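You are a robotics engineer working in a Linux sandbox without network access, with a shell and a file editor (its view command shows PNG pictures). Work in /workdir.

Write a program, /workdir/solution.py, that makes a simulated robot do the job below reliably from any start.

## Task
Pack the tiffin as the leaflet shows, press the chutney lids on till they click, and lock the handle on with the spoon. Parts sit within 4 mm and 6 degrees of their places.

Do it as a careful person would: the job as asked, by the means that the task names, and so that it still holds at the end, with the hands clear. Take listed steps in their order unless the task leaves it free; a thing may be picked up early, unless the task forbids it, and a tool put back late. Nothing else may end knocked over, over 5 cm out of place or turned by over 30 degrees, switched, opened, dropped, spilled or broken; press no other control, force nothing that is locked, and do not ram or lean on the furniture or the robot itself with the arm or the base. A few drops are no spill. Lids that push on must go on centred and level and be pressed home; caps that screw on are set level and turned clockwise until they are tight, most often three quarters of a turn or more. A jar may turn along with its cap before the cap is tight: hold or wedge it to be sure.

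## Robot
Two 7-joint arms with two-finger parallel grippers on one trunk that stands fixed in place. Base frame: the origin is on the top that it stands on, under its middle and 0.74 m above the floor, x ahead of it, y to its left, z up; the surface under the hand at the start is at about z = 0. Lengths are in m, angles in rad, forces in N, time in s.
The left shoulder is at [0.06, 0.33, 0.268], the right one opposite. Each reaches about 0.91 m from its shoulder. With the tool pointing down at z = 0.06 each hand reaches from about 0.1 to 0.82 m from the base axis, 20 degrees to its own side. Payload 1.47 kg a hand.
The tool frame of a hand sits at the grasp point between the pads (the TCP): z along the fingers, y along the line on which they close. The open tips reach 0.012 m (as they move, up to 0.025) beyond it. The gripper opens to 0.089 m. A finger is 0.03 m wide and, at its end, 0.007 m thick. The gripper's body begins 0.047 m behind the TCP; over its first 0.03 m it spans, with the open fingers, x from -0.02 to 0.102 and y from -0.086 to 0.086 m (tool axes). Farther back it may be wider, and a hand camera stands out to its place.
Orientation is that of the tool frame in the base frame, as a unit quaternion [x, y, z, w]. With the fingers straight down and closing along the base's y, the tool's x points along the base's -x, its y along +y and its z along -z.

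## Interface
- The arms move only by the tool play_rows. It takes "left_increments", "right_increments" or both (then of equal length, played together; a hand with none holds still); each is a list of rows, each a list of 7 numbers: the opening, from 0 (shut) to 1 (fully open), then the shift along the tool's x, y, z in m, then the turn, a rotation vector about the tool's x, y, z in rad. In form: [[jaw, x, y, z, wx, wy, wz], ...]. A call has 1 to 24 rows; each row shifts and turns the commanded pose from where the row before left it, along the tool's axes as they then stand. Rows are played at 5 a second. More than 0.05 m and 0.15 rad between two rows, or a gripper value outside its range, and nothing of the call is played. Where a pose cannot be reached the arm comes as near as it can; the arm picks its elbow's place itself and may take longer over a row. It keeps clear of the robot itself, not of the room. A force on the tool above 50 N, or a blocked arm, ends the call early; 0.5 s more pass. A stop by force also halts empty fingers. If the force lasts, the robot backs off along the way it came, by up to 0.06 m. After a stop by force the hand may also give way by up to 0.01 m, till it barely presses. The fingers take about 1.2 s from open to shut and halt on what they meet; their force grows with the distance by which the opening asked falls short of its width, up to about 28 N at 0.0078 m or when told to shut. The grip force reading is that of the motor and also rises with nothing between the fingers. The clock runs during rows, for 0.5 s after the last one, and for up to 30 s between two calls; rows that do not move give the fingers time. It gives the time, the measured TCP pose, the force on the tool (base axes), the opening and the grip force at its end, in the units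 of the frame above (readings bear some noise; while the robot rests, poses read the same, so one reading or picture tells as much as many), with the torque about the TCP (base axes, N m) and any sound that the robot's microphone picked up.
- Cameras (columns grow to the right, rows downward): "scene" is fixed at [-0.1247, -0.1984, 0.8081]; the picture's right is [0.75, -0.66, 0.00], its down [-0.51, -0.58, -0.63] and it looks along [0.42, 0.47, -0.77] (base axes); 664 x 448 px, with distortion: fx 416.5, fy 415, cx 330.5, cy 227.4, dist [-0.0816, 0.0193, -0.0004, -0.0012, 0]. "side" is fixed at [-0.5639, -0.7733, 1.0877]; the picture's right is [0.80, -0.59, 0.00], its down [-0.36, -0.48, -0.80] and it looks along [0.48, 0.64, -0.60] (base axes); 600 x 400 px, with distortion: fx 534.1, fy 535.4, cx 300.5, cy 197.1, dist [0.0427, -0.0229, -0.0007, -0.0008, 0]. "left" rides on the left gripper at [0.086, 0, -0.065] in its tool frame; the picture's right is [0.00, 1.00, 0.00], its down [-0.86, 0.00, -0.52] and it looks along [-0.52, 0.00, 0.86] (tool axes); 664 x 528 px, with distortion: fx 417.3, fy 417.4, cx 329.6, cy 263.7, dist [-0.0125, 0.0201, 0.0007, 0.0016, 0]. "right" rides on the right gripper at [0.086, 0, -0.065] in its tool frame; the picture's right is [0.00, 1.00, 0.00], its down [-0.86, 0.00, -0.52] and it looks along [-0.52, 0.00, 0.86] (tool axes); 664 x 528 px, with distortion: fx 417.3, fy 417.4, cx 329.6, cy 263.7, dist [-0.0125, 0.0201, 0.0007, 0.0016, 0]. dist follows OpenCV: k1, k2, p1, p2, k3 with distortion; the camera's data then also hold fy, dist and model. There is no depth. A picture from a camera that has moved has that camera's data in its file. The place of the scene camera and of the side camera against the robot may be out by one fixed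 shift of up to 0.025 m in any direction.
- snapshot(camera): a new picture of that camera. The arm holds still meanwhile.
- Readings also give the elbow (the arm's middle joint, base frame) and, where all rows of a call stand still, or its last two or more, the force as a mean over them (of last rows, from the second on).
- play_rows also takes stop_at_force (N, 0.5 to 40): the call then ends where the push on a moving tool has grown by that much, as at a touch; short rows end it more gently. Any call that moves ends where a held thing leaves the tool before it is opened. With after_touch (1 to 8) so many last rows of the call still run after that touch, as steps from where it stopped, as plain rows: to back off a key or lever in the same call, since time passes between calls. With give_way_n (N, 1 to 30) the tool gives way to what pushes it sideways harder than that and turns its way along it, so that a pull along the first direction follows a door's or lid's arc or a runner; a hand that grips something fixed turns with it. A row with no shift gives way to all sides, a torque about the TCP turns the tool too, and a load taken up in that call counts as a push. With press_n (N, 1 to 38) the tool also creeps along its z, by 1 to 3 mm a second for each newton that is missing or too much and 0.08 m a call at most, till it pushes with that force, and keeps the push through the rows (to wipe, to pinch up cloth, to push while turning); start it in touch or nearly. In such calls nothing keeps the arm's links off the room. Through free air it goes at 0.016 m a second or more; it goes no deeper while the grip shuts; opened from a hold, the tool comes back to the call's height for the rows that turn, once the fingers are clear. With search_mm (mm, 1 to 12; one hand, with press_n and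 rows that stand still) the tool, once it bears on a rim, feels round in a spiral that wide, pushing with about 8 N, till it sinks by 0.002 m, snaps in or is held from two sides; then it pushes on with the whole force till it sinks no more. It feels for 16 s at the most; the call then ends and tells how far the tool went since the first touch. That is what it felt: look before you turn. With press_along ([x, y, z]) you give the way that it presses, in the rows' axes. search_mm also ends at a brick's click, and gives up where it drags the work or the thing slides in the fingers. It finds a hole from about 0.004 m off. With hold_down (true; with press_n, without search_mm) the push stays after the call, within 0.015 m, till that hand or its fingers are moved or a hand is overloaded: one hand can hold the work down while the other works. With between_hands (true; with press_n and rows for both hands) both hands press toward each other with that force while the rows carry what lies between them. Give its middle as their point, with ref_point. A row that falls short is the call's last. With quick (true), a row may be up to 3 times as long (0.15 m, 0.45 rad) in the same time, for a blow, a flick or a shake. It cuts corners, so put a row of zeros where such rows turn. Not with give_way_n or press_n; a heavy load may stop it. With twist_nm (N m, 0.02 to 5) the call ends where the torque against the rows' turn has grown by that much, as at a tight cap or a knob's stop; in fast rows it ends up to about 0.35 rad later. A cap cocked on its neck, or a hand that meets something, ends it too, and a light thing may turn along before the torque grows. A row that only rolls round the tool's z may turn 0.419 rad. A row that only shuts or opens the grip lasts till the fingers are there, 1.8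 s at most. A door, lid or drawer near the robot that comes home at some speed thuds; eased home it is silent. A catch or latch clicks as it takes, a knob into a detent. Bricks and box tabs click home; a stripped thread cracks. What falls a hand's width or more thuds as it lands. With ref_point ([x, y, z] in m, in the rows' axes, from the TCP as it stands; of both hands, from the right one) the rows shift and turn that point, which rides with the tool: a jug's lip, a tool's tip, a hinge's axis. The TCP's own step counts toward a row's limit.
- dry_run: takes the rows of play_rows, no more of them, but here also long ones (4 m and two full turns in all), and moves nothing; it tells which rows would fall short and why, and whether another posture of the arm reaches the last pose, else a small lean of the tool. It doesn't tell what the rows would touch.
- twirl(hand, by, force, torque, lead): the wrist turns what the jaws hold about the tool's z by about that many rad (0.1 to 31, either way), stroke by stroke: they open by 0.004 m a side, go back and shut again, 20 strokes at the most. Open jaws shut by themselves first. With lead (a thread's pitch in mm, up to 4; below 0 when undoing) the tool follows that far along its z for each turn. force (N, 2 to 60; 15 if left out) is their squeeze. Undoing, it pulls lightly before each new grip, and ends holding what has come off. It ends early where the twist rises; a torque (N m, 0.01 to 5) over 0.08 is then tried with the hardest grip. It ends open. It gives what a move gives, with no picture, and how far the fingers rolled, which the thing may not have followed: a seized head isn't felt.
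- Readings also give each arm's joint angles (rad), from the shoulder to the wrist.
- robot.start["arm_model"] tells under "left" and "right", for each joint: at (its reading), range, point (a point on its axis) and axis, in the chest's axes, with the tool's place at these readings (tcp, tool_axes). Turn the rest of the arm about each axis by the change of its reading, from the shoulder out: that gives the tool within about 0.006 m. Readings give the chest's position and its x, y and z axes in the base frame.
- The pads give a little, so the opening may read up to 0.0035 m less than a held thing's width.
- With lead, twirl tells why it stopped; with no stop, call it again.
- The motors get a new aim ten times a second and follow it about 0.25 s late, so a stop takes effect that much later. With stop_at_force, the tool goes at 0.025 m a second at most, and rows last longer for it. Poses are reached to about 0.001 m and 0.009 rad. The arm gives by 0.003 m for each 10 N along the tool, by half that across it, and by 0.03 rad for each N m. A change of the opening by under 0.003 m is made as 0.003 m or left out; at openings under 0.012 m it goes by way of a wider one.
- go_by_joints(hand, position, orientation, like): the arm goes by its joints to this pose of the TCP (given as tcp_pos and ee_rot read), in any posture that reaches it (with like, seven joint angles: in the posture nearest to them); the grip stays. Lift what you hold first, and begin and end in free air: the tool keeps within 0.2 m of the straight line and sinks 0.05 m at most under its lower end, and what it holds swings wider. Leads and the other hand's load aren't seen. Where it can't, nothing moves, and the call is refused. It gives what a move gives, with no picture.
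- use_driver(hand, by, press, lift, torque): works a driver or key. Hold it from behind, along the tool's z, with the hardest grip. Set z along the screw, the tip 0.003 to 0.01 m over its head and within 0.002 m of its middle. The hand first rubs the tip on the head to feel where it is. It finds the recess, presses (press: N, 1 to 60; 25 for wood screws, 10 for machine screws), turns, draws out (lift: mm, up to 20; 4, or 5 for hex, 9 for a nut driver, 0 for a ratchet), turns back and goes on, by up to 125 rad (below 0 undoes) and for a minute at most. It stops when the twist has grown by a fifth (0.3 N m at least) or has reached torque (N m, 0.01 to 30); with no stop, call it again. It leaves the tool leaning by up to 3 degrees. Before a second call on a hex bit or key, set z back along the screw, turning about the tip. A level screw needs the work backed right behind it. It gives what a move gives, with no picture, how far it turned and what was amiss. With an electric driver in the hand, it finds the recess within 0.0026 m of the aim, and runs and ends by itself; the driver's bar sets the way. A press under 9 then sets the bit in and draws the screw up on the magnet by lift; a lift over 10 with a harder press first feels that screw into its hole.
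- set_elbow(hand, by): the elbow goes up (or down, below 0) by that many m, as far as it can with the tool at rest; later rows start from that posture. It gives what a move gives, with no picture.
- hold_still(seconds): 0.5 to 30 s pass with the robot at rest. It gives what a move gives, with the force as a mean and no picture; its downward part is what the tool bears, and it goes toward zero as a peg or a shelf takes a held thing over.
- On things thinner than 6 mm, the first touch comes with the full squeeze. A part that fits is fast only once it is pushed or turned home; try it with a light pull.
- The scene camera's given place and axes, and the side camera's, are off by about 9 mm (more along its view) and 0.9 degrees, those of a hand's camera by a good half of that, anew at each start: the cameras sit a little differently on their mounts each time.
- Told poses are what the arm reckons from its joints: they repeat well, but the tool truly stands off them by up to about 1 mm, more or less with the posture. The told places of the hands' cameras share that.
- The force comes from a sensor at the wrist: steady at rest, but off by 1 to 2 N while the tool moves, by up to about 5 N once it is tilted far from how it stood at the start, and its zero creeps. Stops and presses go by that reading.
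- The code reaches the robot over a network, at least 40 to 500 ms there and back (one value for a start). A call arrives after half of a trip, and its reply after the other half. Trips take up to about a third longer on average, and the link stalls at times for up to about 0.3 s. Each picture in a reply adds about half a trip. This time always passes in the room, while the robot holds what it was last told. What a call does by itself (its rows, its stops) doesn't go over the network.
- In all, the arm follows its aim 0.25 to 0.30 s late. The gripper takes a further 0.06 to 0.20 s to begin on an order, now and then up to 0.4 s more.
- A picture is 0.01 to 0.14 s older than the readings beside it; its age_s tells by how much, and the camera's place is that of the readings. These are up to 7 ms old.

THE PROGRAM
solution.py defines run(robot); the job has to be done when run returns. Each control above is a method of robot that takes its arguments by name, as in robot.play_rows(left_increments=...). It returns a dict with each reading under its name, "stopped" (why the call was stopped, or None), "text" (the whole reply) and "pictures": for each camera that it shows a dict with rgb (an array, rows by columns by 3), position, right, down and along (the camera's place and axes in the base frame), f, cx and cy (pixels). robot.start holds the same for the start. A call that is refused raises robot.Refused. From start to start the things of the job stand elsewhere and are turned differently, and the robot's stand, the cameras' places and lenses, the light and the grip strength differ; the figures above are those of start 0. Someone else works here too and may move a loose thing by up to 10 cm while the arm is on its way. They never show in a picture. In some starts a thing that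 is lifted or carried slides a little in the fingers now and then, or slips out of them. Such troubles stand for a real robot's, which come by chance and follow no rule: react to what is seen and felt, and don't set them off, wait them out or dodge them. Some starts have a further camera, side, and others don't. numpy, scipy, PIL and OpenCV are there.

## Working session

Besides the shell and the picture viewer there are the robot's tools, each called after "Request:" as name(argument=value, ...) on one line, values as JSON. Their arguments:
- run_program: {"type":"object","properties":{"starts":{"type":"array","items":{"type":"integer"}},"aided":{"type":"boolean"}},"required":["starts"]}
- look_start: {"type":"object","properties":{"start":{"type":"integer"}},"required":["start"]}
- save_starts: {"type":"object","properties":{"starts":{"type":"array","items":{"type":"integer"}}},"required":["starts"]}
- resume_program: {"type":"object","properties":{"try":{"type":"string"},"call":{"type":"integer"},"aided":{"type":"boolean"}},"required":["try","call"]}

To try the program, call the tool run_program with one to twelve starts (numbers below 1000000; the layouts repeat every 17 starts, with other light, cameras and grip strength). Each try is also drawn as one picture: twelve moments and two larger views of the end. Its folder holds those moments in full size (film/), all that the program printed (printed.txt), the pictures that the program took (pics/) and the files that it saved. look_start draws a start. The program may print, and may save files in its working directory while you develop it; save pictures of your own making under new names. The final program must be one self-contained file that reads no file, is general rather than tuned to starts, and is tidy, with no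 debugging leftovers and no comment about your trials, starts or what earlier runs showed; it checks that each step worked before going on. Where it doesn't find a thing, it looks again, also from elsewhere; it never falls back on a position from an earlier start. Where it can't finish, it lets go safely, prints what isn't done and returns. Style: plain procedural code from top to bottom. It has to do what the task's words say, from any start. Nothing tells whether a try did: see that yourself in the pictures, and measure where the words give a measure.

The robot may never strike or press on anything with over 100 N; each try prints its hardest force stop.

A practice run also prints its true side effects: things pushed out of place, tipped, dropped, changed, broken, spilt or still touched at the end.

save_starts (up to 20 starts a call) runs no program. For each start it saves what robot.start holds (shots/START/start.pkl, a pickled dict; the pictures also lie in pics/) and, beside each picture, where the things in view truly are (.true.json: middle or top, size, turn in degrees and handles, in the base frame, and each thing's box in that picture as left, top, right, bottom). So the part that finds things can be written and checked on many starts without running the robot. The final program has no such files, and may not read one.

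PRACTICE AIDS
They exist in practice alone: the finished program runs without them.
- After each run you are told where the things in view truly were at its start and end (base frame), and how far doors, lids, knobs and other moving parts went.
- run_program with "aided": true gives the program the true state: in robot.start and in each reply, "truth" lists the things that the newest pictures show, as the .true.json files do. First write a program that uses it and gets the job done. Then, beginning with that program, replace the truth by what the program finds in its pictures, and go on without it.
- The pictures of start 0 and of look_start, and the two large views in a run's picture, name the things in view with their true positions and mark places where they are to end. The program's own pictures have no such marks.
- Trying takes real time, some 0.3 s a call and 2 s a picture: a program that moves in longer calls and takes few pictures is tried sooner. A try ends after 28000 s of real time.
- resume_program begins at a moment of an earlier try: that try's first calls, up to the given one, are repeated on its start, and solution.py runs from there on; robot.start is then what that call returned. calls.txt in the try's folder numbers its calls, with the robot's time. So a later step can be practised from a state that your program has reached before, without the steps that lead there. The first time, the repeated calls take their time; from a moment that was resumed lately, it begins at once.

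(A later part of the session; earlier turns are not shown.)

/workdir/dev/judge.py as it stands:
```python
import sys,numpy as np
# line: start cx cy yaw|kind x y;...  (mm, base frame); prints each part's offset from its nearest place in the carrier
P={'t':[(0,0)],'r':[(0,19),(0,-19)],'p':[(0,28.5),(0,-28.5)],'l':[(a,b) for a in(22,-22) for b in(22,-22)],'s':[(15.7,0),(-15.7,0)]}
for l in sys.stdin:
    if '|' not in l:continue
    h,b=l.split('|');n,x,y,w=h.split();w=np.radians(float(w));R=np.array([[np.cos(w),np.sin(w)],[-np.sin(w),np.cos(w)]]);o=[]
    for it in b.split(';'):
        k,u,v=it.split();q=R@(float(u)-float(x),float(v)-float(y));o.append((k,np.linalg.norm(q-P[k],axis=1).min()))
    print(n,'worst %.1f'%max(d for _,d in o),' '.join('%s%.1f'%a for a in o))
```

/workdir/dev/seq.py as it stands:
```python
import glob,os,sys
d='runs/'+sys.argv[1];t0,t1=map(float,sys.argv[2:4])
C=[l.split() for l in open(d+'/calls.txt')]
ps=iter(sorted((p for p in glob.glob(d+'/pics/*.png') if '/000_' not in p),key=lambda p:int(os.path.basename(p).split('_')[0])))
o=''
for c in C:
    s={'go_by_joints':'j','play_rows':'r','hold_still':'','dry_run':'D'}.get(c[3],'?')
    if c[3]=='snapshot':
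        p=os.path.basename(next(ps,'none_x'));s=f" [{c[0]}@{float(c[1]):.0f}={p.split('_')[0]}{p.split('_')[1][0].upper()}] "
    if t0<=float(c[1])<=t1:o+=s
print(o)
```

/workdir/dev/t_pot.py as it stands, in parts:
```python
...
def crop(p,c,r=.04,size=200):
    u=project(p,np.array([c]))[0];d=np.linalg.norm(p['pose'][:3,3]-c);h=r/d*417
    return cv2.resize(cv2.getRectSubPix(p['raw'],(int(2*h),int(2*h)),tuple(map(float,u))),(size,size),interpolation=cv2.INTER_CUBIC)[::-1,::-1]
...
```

View /workdir/runs/088_start122/film.png

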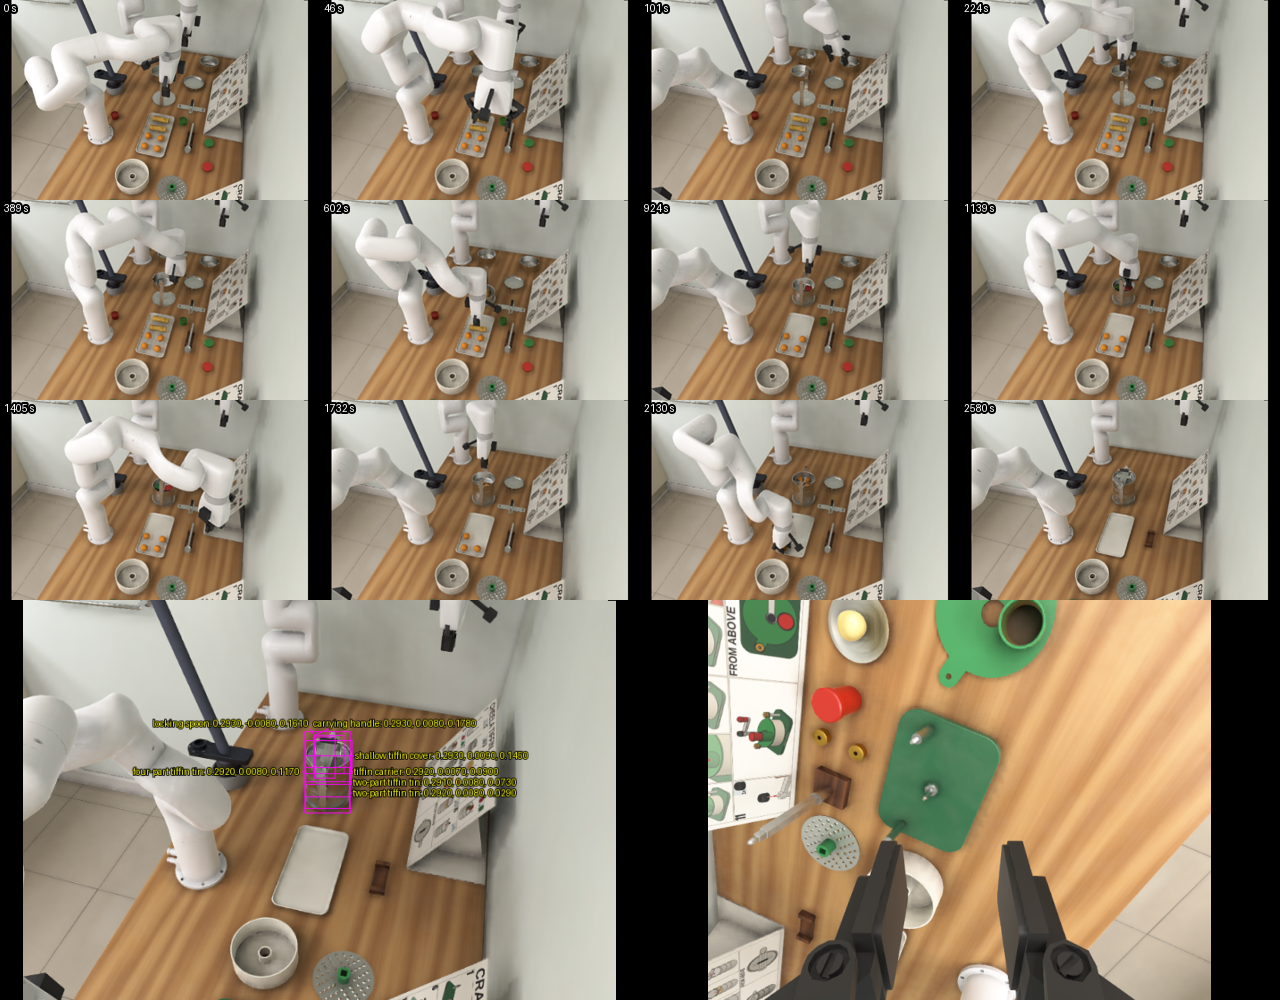

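Request:
run_program(starts=[120,127,128,129,130,131])

```text
start 120: the program ran to its end; ended at 2351 s after 1220 calls; force stops 0; side effects: none; picture: runs/089_start120/film.png
truly, at the start (base frame, m): tiffin carrier middle [0.249, 0.307, 0.09], turned -83.0 degrees; two-part tiffin tin middle [0.196, 0.485, 0.025], turned 16.0 degrees; two-part tiffin tin middle [0.236, 0.679, 0.025], turned -130.0 degrees; four-part tiffin tin middle [0.459, 0.607, 0.025], turned -98.0 degrees; shallow tiffin cover middle [0.435, 0.398, 0.009], turned -108.0 degrees; carrying handle middle [0.441, 0.238, 0.025], turned 4.0 degrees; locking spoon middle [0.433, 0.0, 0.019], turned -89.0 degrees; cheela roll middle [0.236, 0.155, 0.015], turned -23.0 degrees; cheela roll middle [0.215, 0.099, 0.015], turned -18.0 degrees; laddu middle [0.165, 0.054, 0.019], turned 69.0 degrees; laddu middle [0.143, -0.004, 0.019], turned 139.0 degrees; laddu middle [0.223, 0.032, 0.019], turned -151.0 degrees; laddu middle [0.201, -0.026, 0.019], turned -81.0 degrees; mint chutney pot middle [0.555, 0.045, 0.014], turned -1.0 degrees; tomato chutney pot middle [0.495, -0.065, 0.014], turned 173.0 degrees; chutney pot lid middle [0.36, -0.053, 0.005], turned -92.0 degrees
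truly, at the end (base frame, m): tiffin carrier middle [0.289, 0.36, 0.09], turned -82.0 degrees; two-part tiffin tin middle [0.288, 0.361, 0.029], turned -82.0 degrees; two-part tiffin tin middle [0.288, 0.361, 0.073], turned -82.0 degrees; four-part tiffin tin middle [0.288, 0.361, 0.117], turned 98.0 degrees; shallow tiffin cover middle [0.289, 0.361, 0.145], turned -82.0 degrees; carrying handle middle [0.289, 0.359, 0.178], turned 97.0 degrees; locking spoon middle [0.291, 0.345, 0.161], turned -82.0 degrees; cheela roll middle [0.308, 0.365, 0.021], turned 99.0 degrees; cheela roll middle [0.27, 0.357, 0.021], turned -80.0 degrees; laddu middle [0.271, 0.336, 0.112], turned 84.0 degrees; laddu middle [0.307, 0.386, 0.112], turned 94.0 degrees; laddu middle [0.315, 0.341, 0.112], turned -57.0 degrees; laddu middle [0.263, 0.379, 0.112], turned -65.0 degrees; mint chutney pot middle [0.26, 0.355, 0.068], turned -173.0 degrees; tomato chutney pot middle [0.315, 0.365, 0.068], turned -149.0 degrees; chutney pot lid middle [0.26, 0.355, 0.08], turned -129.0 degrees
The tiffin is packed and locked.

start 127: the program ran to its end; ended at 2212 s after 1165 calls; force stops 0; side effects: none; picture: runs/089_start127/film.png
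truly, at the start (base frame, m): tiffin carrier middle [0.279, 0.103, 0.09], turned 179.0 degrees; two-part tiffin tin middle [0.216, 0.269, 0.025], turned 24.0 degrees; two-part tiffin tin middle [0.318, 0.476, 0.025], turned 31.0 degrees; four-part tiffin tin middle [0.511, 0.455, 0.025], turned 4.0 degrees; shallow tiffin cover middle [0.434, 0.219, 0.009], turned -95.0 degrees; carrying handle middle [0.447, 0.069, 0.025], turned 2.0 degrees; locking spoon middle [0.432, -0.176, 0.019], turned -75.0 degrees; cheela roll middle [0.299, -0.033, 0.015], turned -2.0 degrees; cheela roll middle [0.299, -0.093, 0.015], turned 3.0 degrees; laddu middle [0.268, -0.152, 0.019], turned 90.0 degrees; laddu middle [0.268, -0.214, 0.019], turned 160.0 degrees; laddu middle [0.33, -0.152, 0.019], turned -130.0 degrees; laddu middle [0.33, -0.214, 0.019], turned -60.0 degrees; mint chutney pot middle [0.463, -0.018, 0.014], turned 101.0 degrees; tomato chutney pot middle [0.114, -0.112, 0.014], turned 87.0 degrees; chutney pot lid middle [0.555, -0.243, 0.005], turned -139.0 degrees
truly, at the end (base frame, m): tiffin carrier middle [0.279, 0.105, 0.09], turned 180.0 degrees; two-part tiffin tin middle [0.28, 0.106, 0.029], turned 0.0 degrees; two-part tiffin tin middle [0.279, 0.106, 0.073], turned 0.0 degrees; four-part tiffin tin middle [0.279, 0.106, 0.117], turned 0.0 degrees; shallow tiffin cover middle [0.278, 0.107, 0.145], turned -1.0 degrees; carrying handle middle [0.28, 0.104, 0.178], turned 0.0 degrees; locking spoon middle [0.295, 0.105, 0.161], turned 0.0 degrees; cheela roll middle [0.281, 0.087, 0.021], turned 0.0 degrees; cheela roll middle [0.28, 0.127, 0.021], turned -180.0 degrees; laddu middle [0.258, 0.127, 0.112], turned 3.0 degrees; laddu middle [0.3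, 0.085, 0.112], turned -33.0 degrees; laddu middle [0.258, 0.084, 0.112], turned -145.0 degrees; laddu middle [0.3, 0.127, 0.112], turned -159.0 degrees; mint chutney pot middle [0.279, 0.077, 0.068], turned 55.0 degrees; tomato chutney pot middle [0.279, 0.133, 0.068], turned -3.0 degrees; chutney pot lid middle [0.279, 0.077, 0.08], turned 160.0 degrees
The tiffin is packed and locked.

start 128: the program ran to its end; ended at 2353 s after 1244 calls; force stops 0; side effects: none; picture: runs/089_start128/film.png
truly, at the start (base frame, m): tiffin carrier middle [0.224, 0.083, 0.09], turned -176.0 degrees; two-part tiffin tin middle [0.222, 0.272, 0.025], turned -180.0 degrees; two-part tiffin tin middle [0.169, 0.456, 0.025], turned -175.0 degrees; four-part tiffin tin middle [0.454, 0.375, 0.025], turned -106.0 degrees; shallow tiffin cover middle [0.464, 0.204, 0.009], turned -90.0 degrees; carrying handle middle [0.428, 0.062, 0.025], turned 14.0 degrees; locking spoon middle [0.497, -0.137, 0.019], turned -96.0 degrees; cheela roll middle [0.278, -0.059, 0.015], turned 0.0 degrees; cheela roll middle [0.28, -0.119, 0.015], turned 5.0 degrees; laddu middle [0.251, -0.179, 0.019], turned 92.0 degrees; laddu middle [0.253, -0.241, 0.019], turned 162.0 degrees; laddu middle [0.313, -0.177, 0.019], turned -128.0 degrees; laddu middle [0.315, -0.239, 0.019], turned -58.0 degrees; mint chutney pot middle [0.398, -0.102, 0.014], turned 84.0 degrees; tomato chutney pot middle [0.425, -0.241, 0.014], turned 131.0 degrees; chutney pot lid middle [0.561, -0.245, 0.005], turned -52.0 degrees
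truly, at the end (base frame, m): tiffin carrier middle [0.224, 0.082, 0.09], turned -175.0 degrees; two-part tiffin tin middle [0.225, 0.082, 0.029], turned -175.0 degrees; two-part tiffin tin middle [0.224, 0.083, 0.073], turned 5.0 degrees; four-part tiffin tin middle [0.224, 0.083, 0.117], turned 5.0 degrees; shallow tiffin cover middle [0.224, 0.083, 0.145], turned 5.0 degrees; carrying handle middle [0.224, 0.081, 0.178], turned -175.0 degrees; locking spoon middle [0.24, 0.085, 0.161], turned 5.0 degrees; cheela roll middle [0.223, 0.101, 0.021], turned -176.0 degrees; cheela roll middle [0.226, 0.062, 0.021], turned -175.0 degrees; laddu middle [0.204, 0.059, 0.112], turned 29.0 degrees; laddu middle [0.201, 0.103, 0.112], turned 70.0 degrees; laddu middle [0.244, 0.106, 0.112], turned 58.0 degrees; laddu middle [0.248, 0.063, 0.112], turned 69.0 degrees; mint chutney pot middle [0.227, 0.054, 0.068], turned 72.0 degrees; tomato chutney pot middle [0.221, 0.111, 0.068], turned -9.0 degrees; chutney pot lid middle [0.227, 0.054, 0.08], turned -111.0 degrees
The tiffin is packed and locked.

start 129: the program ran to its end; ended at 2136 s after 1080 calls; force stops 0; side effects: none; picture: runs/089_start129/film.png
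truly, at the start (base frame, m): tiffin carrier middle [0.239, 0.354, 0.09], turned -9.0 degrees; two-part tiffin tin middle [0.107, 0.521, 0.025], turned -92.0 degrees; two-part tiffin tin middle [0.121, 0.729, 0.025], turned 76.0 degrees; four-part tiffin tin middle [0.417, 0.699, 0.025], turned -58.0 degrees; shallow tiffin cover middle [0.402, 0.445, 0.009], turned -83.0 degrees; carrying handle middle [0.409, 0.304, 0.025], turned -3.0 degrees; locking spoon middle [0.45, 0.135, 0.019], turned -88.0 degrees; cheela roll middle [0.238, 0.209, 0.015], turned -1.0 degrees; cheela roll middle [0.239, 0.149, 0.015], turned 4.0 degrees; laddu middle [0.208, 0.09, 0.019], turned 91.0 degrees; laddu middle [0.209, 0.028, 0.019], turned 161.0 degrees; laddu middle [0.27, 0.091, 0.019], turned -129.0 degrees; laddu middle [0.271, 0.029, 0.019], turned -59.0 degrees; mint chutney pot middle [0.381, 0.157, 0.014], turned 164.0 degrees; tomato chutney pot middle [0.116, 0.022, 0.014], turned -2.0 degrees; chutney pot lid middle [0.375, 0.057, 0.005], turned -158.0 degrees
truly, at the end (base frame, m): tiffin carrier middle [0.24, 0.354, 0.09], turned -9.0 degrees; two-part tiffin tin middle [0.24, 0.354, 0.029], turned -10.0 degrees; two-part tiffin tin middle [0.24, 0.354, 0.073], turned 171.0 degrees; four-part tiffin tin middle [0.24, 0.354, 0.117], turned 171.0 degrees; shallow tiffin cover middle [0.239, 0.353, 0.145], turned 170.0 degrees; carrying handle middle [0.239, 0.354, 0.178], turned 171.0 degrees; locking spoon middle [0.257, 0.35, 0.161], turned -9.0 degrees; cheela roll middle [0.244, 0.374, 0.021], turned -10.0 degrees; cheela roll middle [0.236, 0.334, 0.021], turned -10.0 degrees; laddu middle [0.258, 0.328, 0.112], turned -57.0 degrees; laddu middle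 [0.264, 0.372, 0.112], turned -96.0 degrees; laddu middle [0.215, 0.336, 0.112], turned -144.0 degrees; laddu middle [0.221, 0.378, 0.112], turned -122.0 degrees; mint chutney pot middle [0.235, 0.325, 0.068], turned 66.0 degrees; tomato chutney pot middle [0.242, 0.382, 0.068], turned 49.0 degrees; chutney pot lid middle [0.235, 0.325, 0.08], turned 31.0 degrees
The tiffin is packed and locked.

start 130: the program ran to its end; ended at 2113 s after 1108 calls; force stops 0; side effects: none; picture: runs/089_start130/film.png
truly, at the start (base frame, m): tiffin carrier middle [0.291, 0.068, 0.09], turned -93.0 degrees; two-part tiffin tin middle [0.221, 0.261, 0.025], turned -78.0 degrees; two-part tiffin tin middle [0.214, 0.446, 0.025], turned 105.0 degrees; four-part tiffin tin middle [0.455, 0.369, 0.025], turned -82.0 degrees; shallow tiffin cover middle [0.443, 0.172, 0.009], turned -94.0 degrees; carrying handle middle [0.46, -0.014, 0.025], turned 5.0 degrees; locking spoon middle [0.462, -0.219, 0.019], turned -112.0 degrees; cheela roll middle [0.29, -0.091, 0.015], turned 0.0 degrees; cheela roll middle [0.292, -0.151, 0.015], turned 5.0 degrees; laddu middle [0.263, -0.211, 0.019], turned 92.0 degrees; laddu middle [0.265, -0.273, 0.019], turned 162.0 degrees; laddu middle [0.325, -0.209, 0.019], turned -128.0 degrees; laddu middle [0.327, -0.271, 0.019], turned -58.0 degrees; mint chutney pot middle [0.254, -0.351, 0.014], turned -76.0 degrees; tomato chutney pot middle [0.625, -0.219, 0.014], turned -40.0 degrees; chutney pot lid middle [0.094, -0.163, 0.005], turned -58.0 degrees
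truly, at the end (base frame, m): tiffin carrier middle [0.29, 0.067, 0.09], turned -93.0 degrees; two-part tiffin tin middle [0.291, 0.066, 0.029], turned -93.0 degrees; two-part tiffin tin middle [0.29, 0.067, 0.073], turned 87.0 degrees; four-part tiffin tin middle [0.29, 0.067, 0.117], turned 87.0 degrees; shallow tiffin cover middle [0.289, 0.067, 0.145], turned 87.0 degrees; carrying handle middle [0.29, 0.067, 0.178], turned 87.0 degrees; locking spoon middle [0.29, 0.051, 0.161], turned -93.0 degrees; cheela roll middle [0.271, 0.066, 0.021], turned -90.0 degrees; cheela roll middle [0.311, 0.065, 0.021], turned 88.0 degrees; laddu middle [0.266, 0.045, 0.112], turned 178.0 degrees; laddu middle [0.313, 0.088, 0.112], turned -8.0 degrees; laddu middle [0.268, 0.091, 0.112], turned 144.0 degrees; laddu middle [0.311, 0.045, 0.112], turned 91.0 degrees; mint chutney pot middle [0.261, 0.07, 0.068], turned 84.0 degrees; tomato chutney pot middle [0.318, 0.064, 0.068], turned -89.0 degrees; chutney pot lid middle [0.261, 0.07, 0.08], turned -106.0 degrees
The tiffin is packed and locked.

start 131: the program ran to its end; ended at 2739 s after 1194 calls; force stops 0; side effects: none; picture: runs/089_start131/film.png
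truly, at the start (base frame, m): tiffin carrier middle [0.304, 0.165, 0.09], turned -91.0 degrees; two-part tiffin tin middle [0.207, 0.36, 0.025], turned 78.0 degrees; two-part tiffin tin middle [0.287, 0.542, 0.025], turned -75.0 degrees; four-part tiffin tin middle [0.492, 0.499, 0.025], turned 89.0 degrees; shallow tiffin cover middle [0.433, 0.331, 0.009], turned -85.0 degrees; carrying handle middle [0.464, 0.109, 0.025], turned 0.0 degrees; locking spoon middle [0.509, -0.081, 0.019], turned -90.0 degrees; cheela roll middle [0.323, -0.006, 0.015], turned -8.0 degrees; cheela roll middle [0.316, -0.066, 0.015], turned -3.0 degrees; laddu middle [0.279, -0.121, 0.019], turned 84.0 degrees; laddu middle [0.272, -0.183, 0.019], turned 154.0 degrees; laddu middle [0.341, -0.128, 0.019], turned -136.0 degrees; laddu middle [0.334, -0.19, 0.019], turned -66.0 degrees; mint chutney pot middle [0.323, 0.299, 0.014], turned -83.0 degrees; tomato chutney pot middle [0.455, -0.023, 0.014], turned 4.0 degrees; chutney pot lid middle [0.585, -0.149, 0.005], turned -102.0 degrees
truly, at the end (base frame, m): tiffin carrier middle [0.3, 0.165, 0.09], turned -91.0 degrees; two-part tiffin tin middle [0.301, 0.165, 0.029], turned 89.0 degrees; two-part tiffin tin middle [0.3, 0.164, 0.073], turned -91.0 degrees; four-part tiffin tin middle [0.3, 0.165, 0.117], turned -91.0 degrees; shallow tiffin cover middle [0.299, 0.164, 0.145], turned 89.0 degrees; carrying handle middle [0.3, 0.165, 0.178], turned 89.0 degrees; locking spoon middle [0.299, 0.151, 0.161], turned -91.0 degrees; cheela roll middle [0.32, 0.164, 0.021], turned 89.0 degrees; cheela roll middle [0.281, 0.166, 0.021], turned -92.0 degrees; laddu middle [0.279, 0.187, 0.112], turned -52.0 degrees; laddu middle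 [0.278, 0.144, 0.112], turned 39.0 degrees; laddu middle [0.323, 0.141, 0.112], turned -67.0 degrees; laddu middle [0.322, 0.187, 0.112], turned 152.0 degrees; tomato chutney pot middle [0.329, 0.164, 0.068], turned 14.0 degrees; chutney pot lid middle [0.27, 0.164, 0.08], turned -43.0 degrees; chutney pot lid middle [0.329, 0.164, 0.08], turned -96.0 degrees
The tiffin is packed and locked.
```

```bash
cd /workdir; md5sum solution.py; python3 dev/judge.py <<'E'
120 289 360 -82|t 288 361;t 289 361;t 289 359;s 291 345;r 308 365;r 270 357;l 271 336;l 307 386;l 315 341;l 263 379;p 260 355;p 315 365
127 279 105 180|t 280 106;t 279 106;t 278 107;t 280 104;s 295 105;r 281 87;r 280 127;l 258 127;l 300 85;l 258 84;l 300 127;p 279 77;p 279 133
128 224 82 -175|t 225 82;t 224 83;t 224 81;s 240 85;r 223 101;r 226 62;l 204 59;l 201 103;l 244 106;l 248 63;p 227 54;p 221 111
129 240 354 -9|t 240 354;t 239 353;t 239 354;s 257 350;r 244 374;r 236 334;l 258 328;l 264 372;l 215 336;l 221 378;p 235 325;p 242 382
130 290 67 -93|t 291 66;t 290 67;t 289 67;s 290 51;r 271 66;r 311 65;l 266 45;l 313 88;l 268 91;l 311 45;p 261 70;p 318 64
131 300 165 -91|t 301 165;t 300 164;t 299 164;s 299 151;r 320 164;r 281 166;l 279 187;l 278 144;l 323 141;l 322 187;p 329 164;p 270 164
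E
for d in runs/088_* runs/089_*; do echo $d; ls $d | tr '\n' ' '; echo; cat $d/printed.txt | head -5; done; head -30 runs/089_start131/calls.txt
```

```text
5bf05b740172405ccf55f847045f1ddb  solution.py
120 worst 2.5 t1.4 t1.0 t1.0 s0.6 r2.4 r0.4 l1.1 l1.4 l1.2 l1.2 p1.3 p2.5
127 worst 3.2 t1.4 t1.0 t2.2 t1.4 s0.3 r2.2 r3.2 l1.0 l2.2 l1.4 l1.0 p0.5 p0.5
128 worst 1.7 t1.0 t1.0 t1.0 s1.7 r0.7 r1.1 l0.8 l1.3 l0.2 l1.0 p0.6 p0.8
129 worst 2.5 t0.0 t1.4 t1.0 s2.1 r1.6 r1.6 l0.9 l1.2 l0.3 l1.4 p1.0 p2.5
130 worst 2.3 t1.4 t0.0 t1.0 s0.9 r2.0 r2.3 l1.5 l0.2 l1.5 l1.1 p1.6 p1.6
131 worst 2.1 t1.0 t1.0 t1.4 s1.8 r1.2 r0.7 l0.7 l0.7 l2.1 l0.5 p0.7 p2.1
runs/088_start122
calls.txt film film.png pics printed.txt solution.py 
The tiffin is packed and locked.
runs/088_start123
calls.txt film film.png pics printed.txt solution.py 
The tiffin is packed and locked.
runs/088_start124
calls.txt film film.png pics printed.txt solution.py 
The tiffin is packed and locked.
runs/088_start125
calls.txt film film.png pics printed.txt solution.py 
The tiffin is packed and locked.
runs/088_start126
calls.txt film film.png pics printed.txt solution.py 
The tiffin is packed and locked.
runs/089_start120
calls.txt film film.png pics printed.txt solution.py 
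The tiffin is packed and locked.
runs/089_start127
calls.txt film film.png pics printed.txt solution.py 
The tiffin is packed and locked.
runs/089_start128
calls.txt film film.png pics printed.txt solution.py 
The tiffin is packed and locked.
runs/089_start129
calls.txt film film.png pics printed.txt solution.py 
The tiffin is packed and locked.
runs/089_start130
calls.txt film film.png pics printed.txt solution.py 
The tiffin is packed and locked.
runs/089_start131
calls.txt film film.png pics printed.txt solution.py 
The tiffin is packed and locked.
1 1.1 s go_by_joints
2 2.5 s hold_still
3 3.0 s snapshot
4 5.5 s go_by_joints
5 6.9 s hold_still
6 7.4 s snapshot
7 9.9 s go_by_joints
8 11.2 s hold_still
9 11.7 s snapshot
10 14.2 s go_by_joints
11 15.6 s hold_still
12 16.0 s snapshot
13 18.5 s go_by_joints
14 19.9 s hold_still
15 20.3 s snapshot
16 22.8 s go_by_joints
17 24.2 s hold_still
18 24.7 s snapshot
19 26.2 s go_by_joints
20 27.8 s hold_still
21 28.4 s snapshot
22 30.9 s go_by_joints
23 32.2 s hold_still
24 32.7 s snapshot
25 35.3 s go_by_joints
26 36.8 s hold_still
27 37.1 s snapshot
28 39.6 s go_by_joints
29 41.1 s hold_still
30 41.5 s snapshot
```

View /workdir/runs/089_start120/film.png

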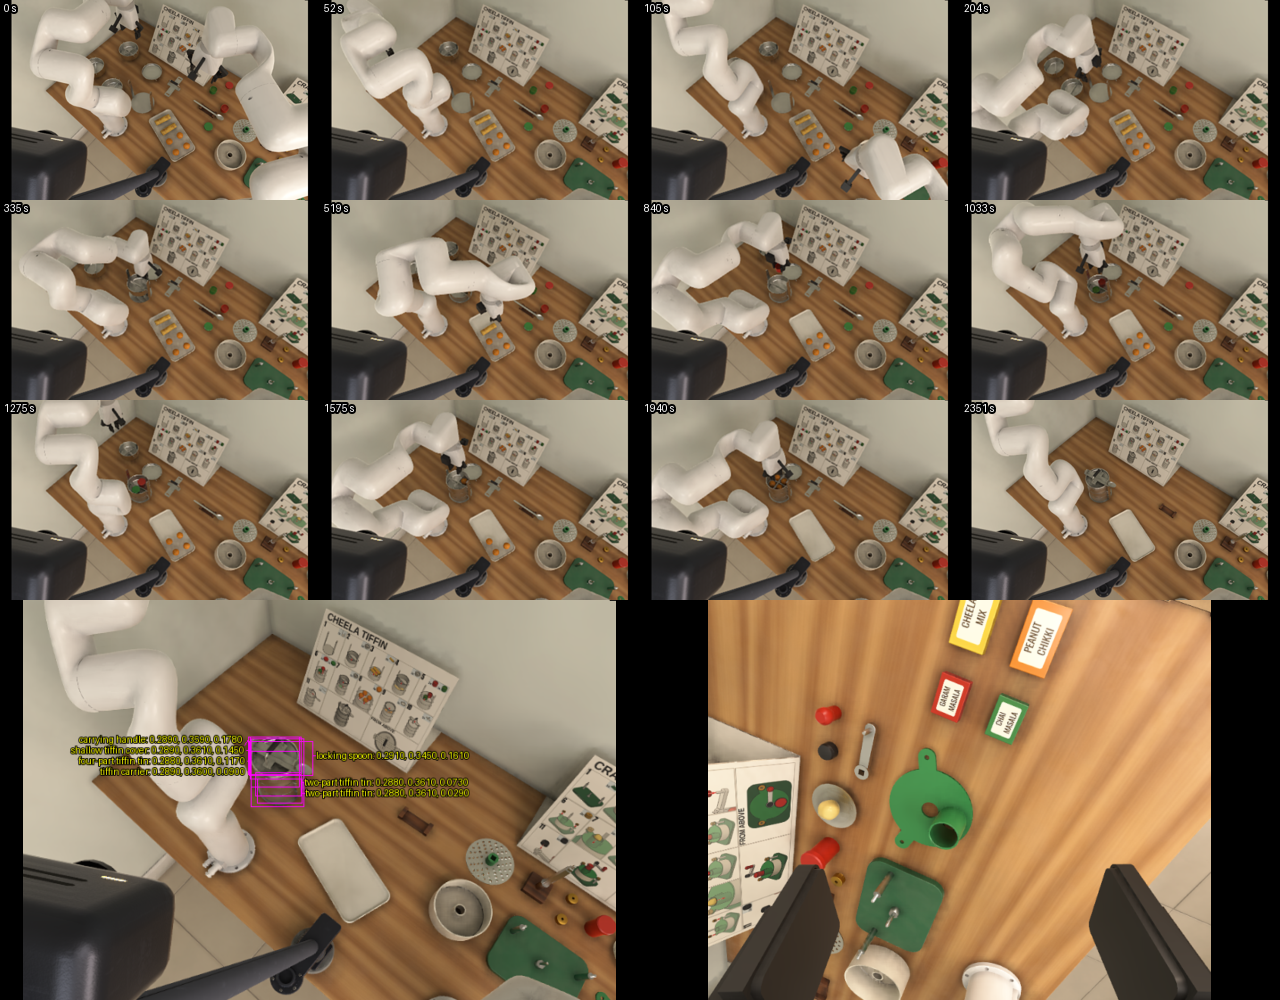

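View /workdir/runs/089_start131/film.png

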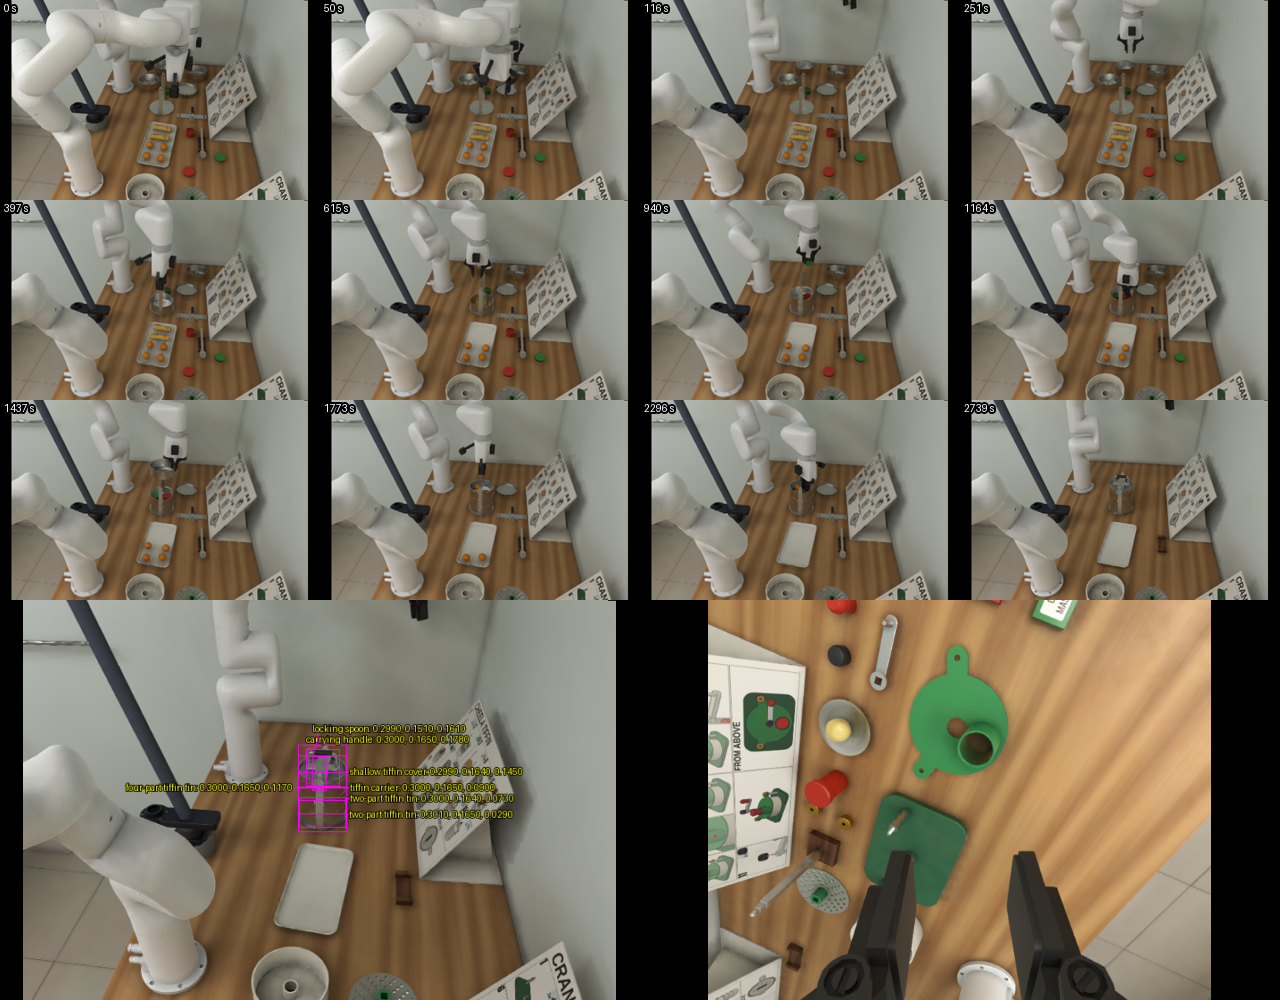

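```bash
cd /workdir; ls runs/089_start120/film; awk '$2<260' runs/089_start120/calls.txt | awk '{print $4}' | uniq -c | awk '{printf "%s×%s ", $2,$1}' | head -c 2500; echo; grep -n -m5 play_rows runs/089_start120/calls.txt; ls runs/089_start120/pics | grep -i scene | head -20; python3 dev/seq.py 089_start120 90 260 | head -c 3500
python3 - <<'E'
from PIL import Image
import glob
f=sorted(glob.glob('runs/089_start120/film/*'))
print(f[:6])
ims=[Image.open(p).convert('RGB') for p in f[:5]]
w,h=ims[0].size
cr=[i.crop((int(w*.22),int(h*.15),int(w*.62),int(h*.7))).resize((int(w*.4*1.6),int(h*.55*1.6)),Image.LANCZOS) for i in ims[1:5]]
o=Image.new('RGB',(cr[0].width*2,cr[0].height*2))
for k,c in enumerate(cr):o.paste(c,((k%2)*c.width,(k//2)*c.height))
o.save('pics/c120_moved.png')
E
```

```text
00_0s.png
01_52s.png
02_105s.png
03_204s.png
04_335s.png
05_519s.png
06_840s.png
07_1033s.png
08_1275s.png
09_1575s.png
10_1940s.png
11_2351s.png
go_by_joints×1 hold_still×1 snapshot×1 go_by_joints×1 hold_still×1 snapshot×1 go_by_joints×1 hold_still×1 snapshot×1 go_by_joints×1 hold_still×1 snapshot×1 go_by_joints×1 hold_still×1 snapshot×1 go_by_joints×1 hold_still×1 snapshot×1 go_by_joints×1 hold_still×1 snapshot×1 go_by_joints×1 hold_still×1 snapshot×1 go_by_joints×1 hold_still×1 snapshot×1 go_by_joints×1 hold_still×1 snapshot×1 go_by_joints×1 hold_still×1 snapshot×1 go_by_joints×1 hold_still×1 snapshot×1 go_by_joints×3 hold_still×1 snapshot×1 go_by_joints×1 hold_still×1 snapshot×1 go_by_joints×1 hold_still×1 snapshot×1 go_by_joints×1 hold_still×1 snapshot×1 go_by_joints×1 hold_still×1 snapshot×1 go_by_joints×1 hold_still×1 snapshot×1 go_by_joints×1 hold_still×1 snapshot×1 go_by_joints×1 hold_still×1 snapshot×1 go_by_joints×1 hold_still×1 snapshot×1 go_by_joints×3 hold_still×1 snapshot×1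 go_by_joints×1 hold_still×1 snapshot×1 go_by_joints×1 hold_still×1 snapshot×1 go_by_joints×1 hold_still×1 snapshot×1 go_by_joints×1 hold_still×1 snapshot×1 go_by_joints×1 hold_still×1 snapshot×1 go_by_joints×1 hold_still×1 snapshot×1 go_by_joints×1 hold_still×1 snapshot×1 go_by_joints×1 hold_still×1 snapshot×1 go_by_joints×4 hold_still×1 snapshot×1 go_by_joints×1 hold_still×1 snapshot×1 go_by_joints×1 hold_still×1 snapshot×1 go_by_joints×1 hold_still×1 snapshot×1 go_by_joints×1 hold_still×1 snapshot×1 go_by_joints×1 hold_still×1 snapshot×1 go_by_joints×1 hold_still×1 snapshot×1 go_by_joints×1 hold_still×1 snapshot×1 play_rows×1 go_by_joints×1 dry_run×1 go_by_joints×1 dry_run×1 play_rows×2 hold_still×1 snapshot×1 play_rows×5 hold_still×1 snapshot×1 
122:122 231.2 s play_rows
127:127 241.8 s play_rows
128:128 243.8 s play_rows
131:131 246.9 s play_rows
132:132 250.2 s play_rows
000_scene.json
000_scene.png
j [65@92=079L] jjj [70@106=086R] j [73@114=090R] j [76@118=093R] j [79@122=097R] j [82@126=100R] j [85@130=104R] j [88@138=108R] j [91@142=111R] j [94@146=115R] jjjj [100@190=123L] j [103@195=126L] j [106@198=129L] j [109@206=133L] j [112@210=136L] j [115@214=139L] j [118@223=143L] j [121@228=146L] rjDjDrr [130@245=156L] rrrrr [137@256=164L] 
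['runs/089_start120/film/00_0s.png', 'runs/089_start120/film/01_52s.png', 'runs/089_start120/film/02_105s.png', 'runs/089_start120/film/03_204s.png', 'runs/089_start120/film/04_335s.png', 'runs/089_start120/film/05_519s.png']
```

View /workdir/pics/c120_moved.png

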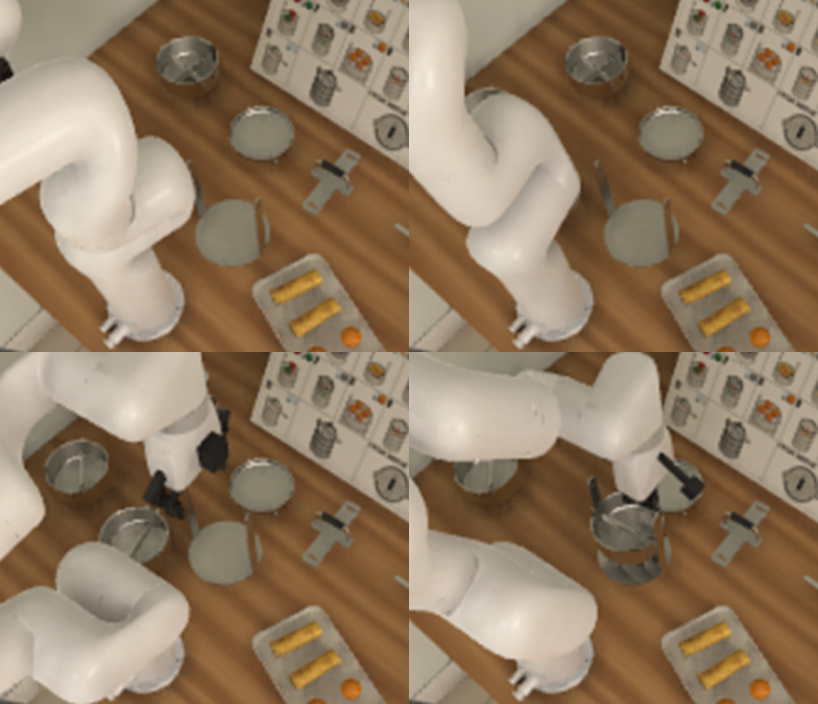

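```bash
cd /workdir; for d in runs/088_* runs/089_*; do cmp -s $d/solution.py solution.py && echo -n "same "; done; echo; python3 dev/lint.py | head; grep -nE "open\(|pickle|truth|imread|imwrite|np\.load" solution.py | head; awk 'NF>4' runs/08[89]_*/calls.txt | head -3
python3 - <<'E'
from PIL import Image, ImageDraw
import glob
ds=[d for d in sorted(glob.glob('runs/08[89]_*')) if d[-3:] not in('120','122','131')]
o=Image.new('RGB',(480*3,324*3))
for k,d in enumerate(ds):
    i=Image.open(sorted(glob.glob(d+'/film/*'))[-1]).convert('RGB').resize((480,324),Image.LANCZOS)
    ImageDraw.Draw(i).text((4,4),d[-3:],fill=(255,0,0))
    o.paste(i,((k%3)*480,(k//3)*324))
o.save('pics/ends_v12.png')
E
```

```text
same same same same same same same same same same same 
unused [] twice []
undefined top side
undefined top lean
undefined top t
undefined top hand
undefined top z
undefined top line
undefined top x
undefined top y
undefined top angle
```

View /workdir/pics/ends_v12.png

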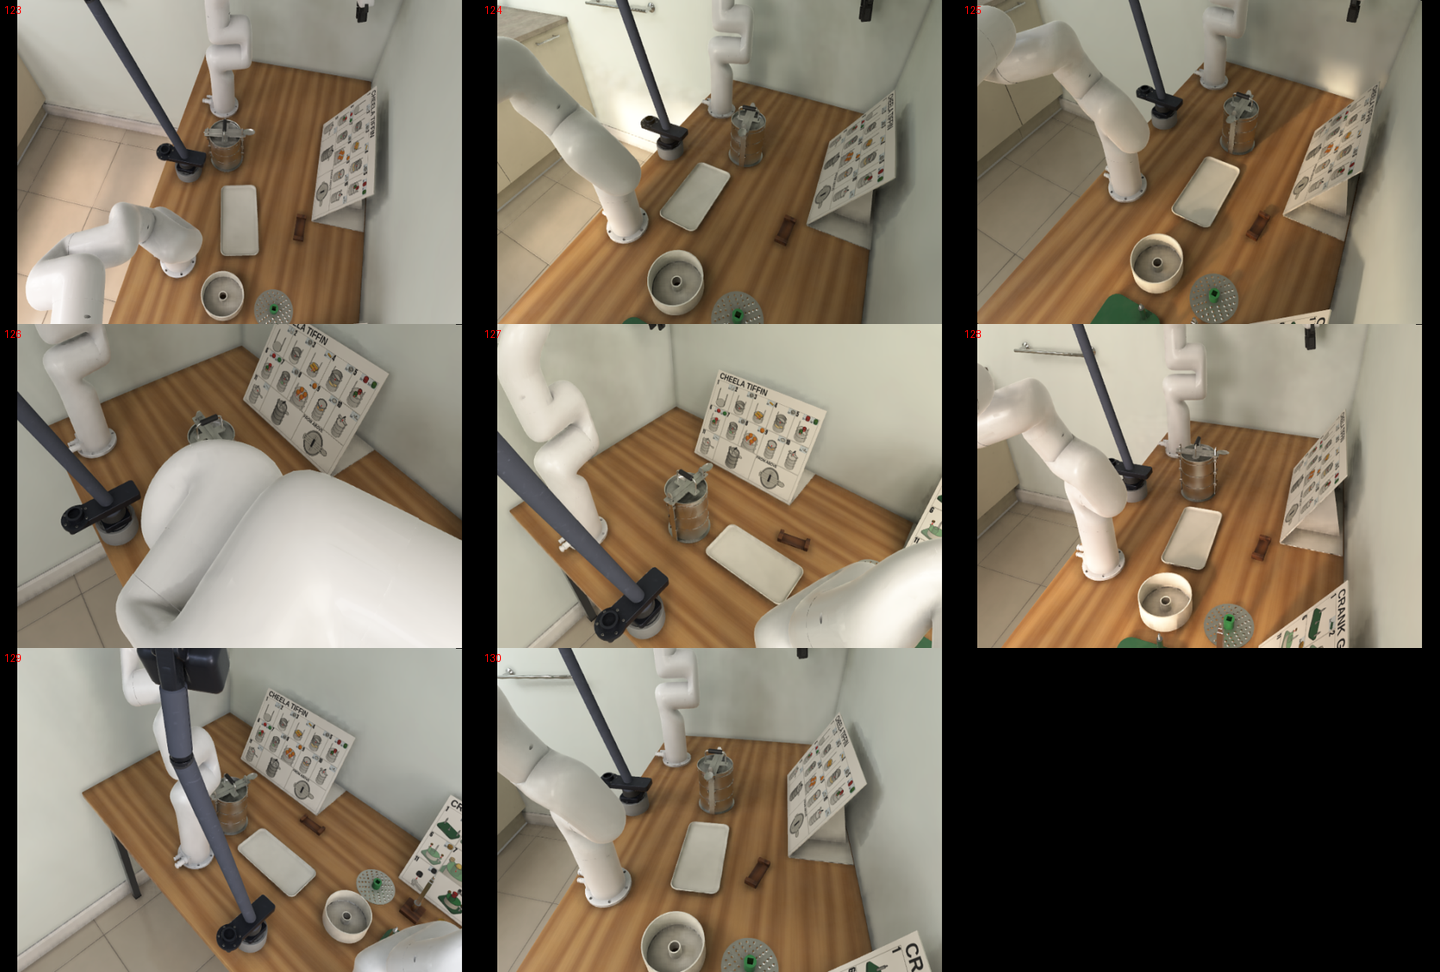

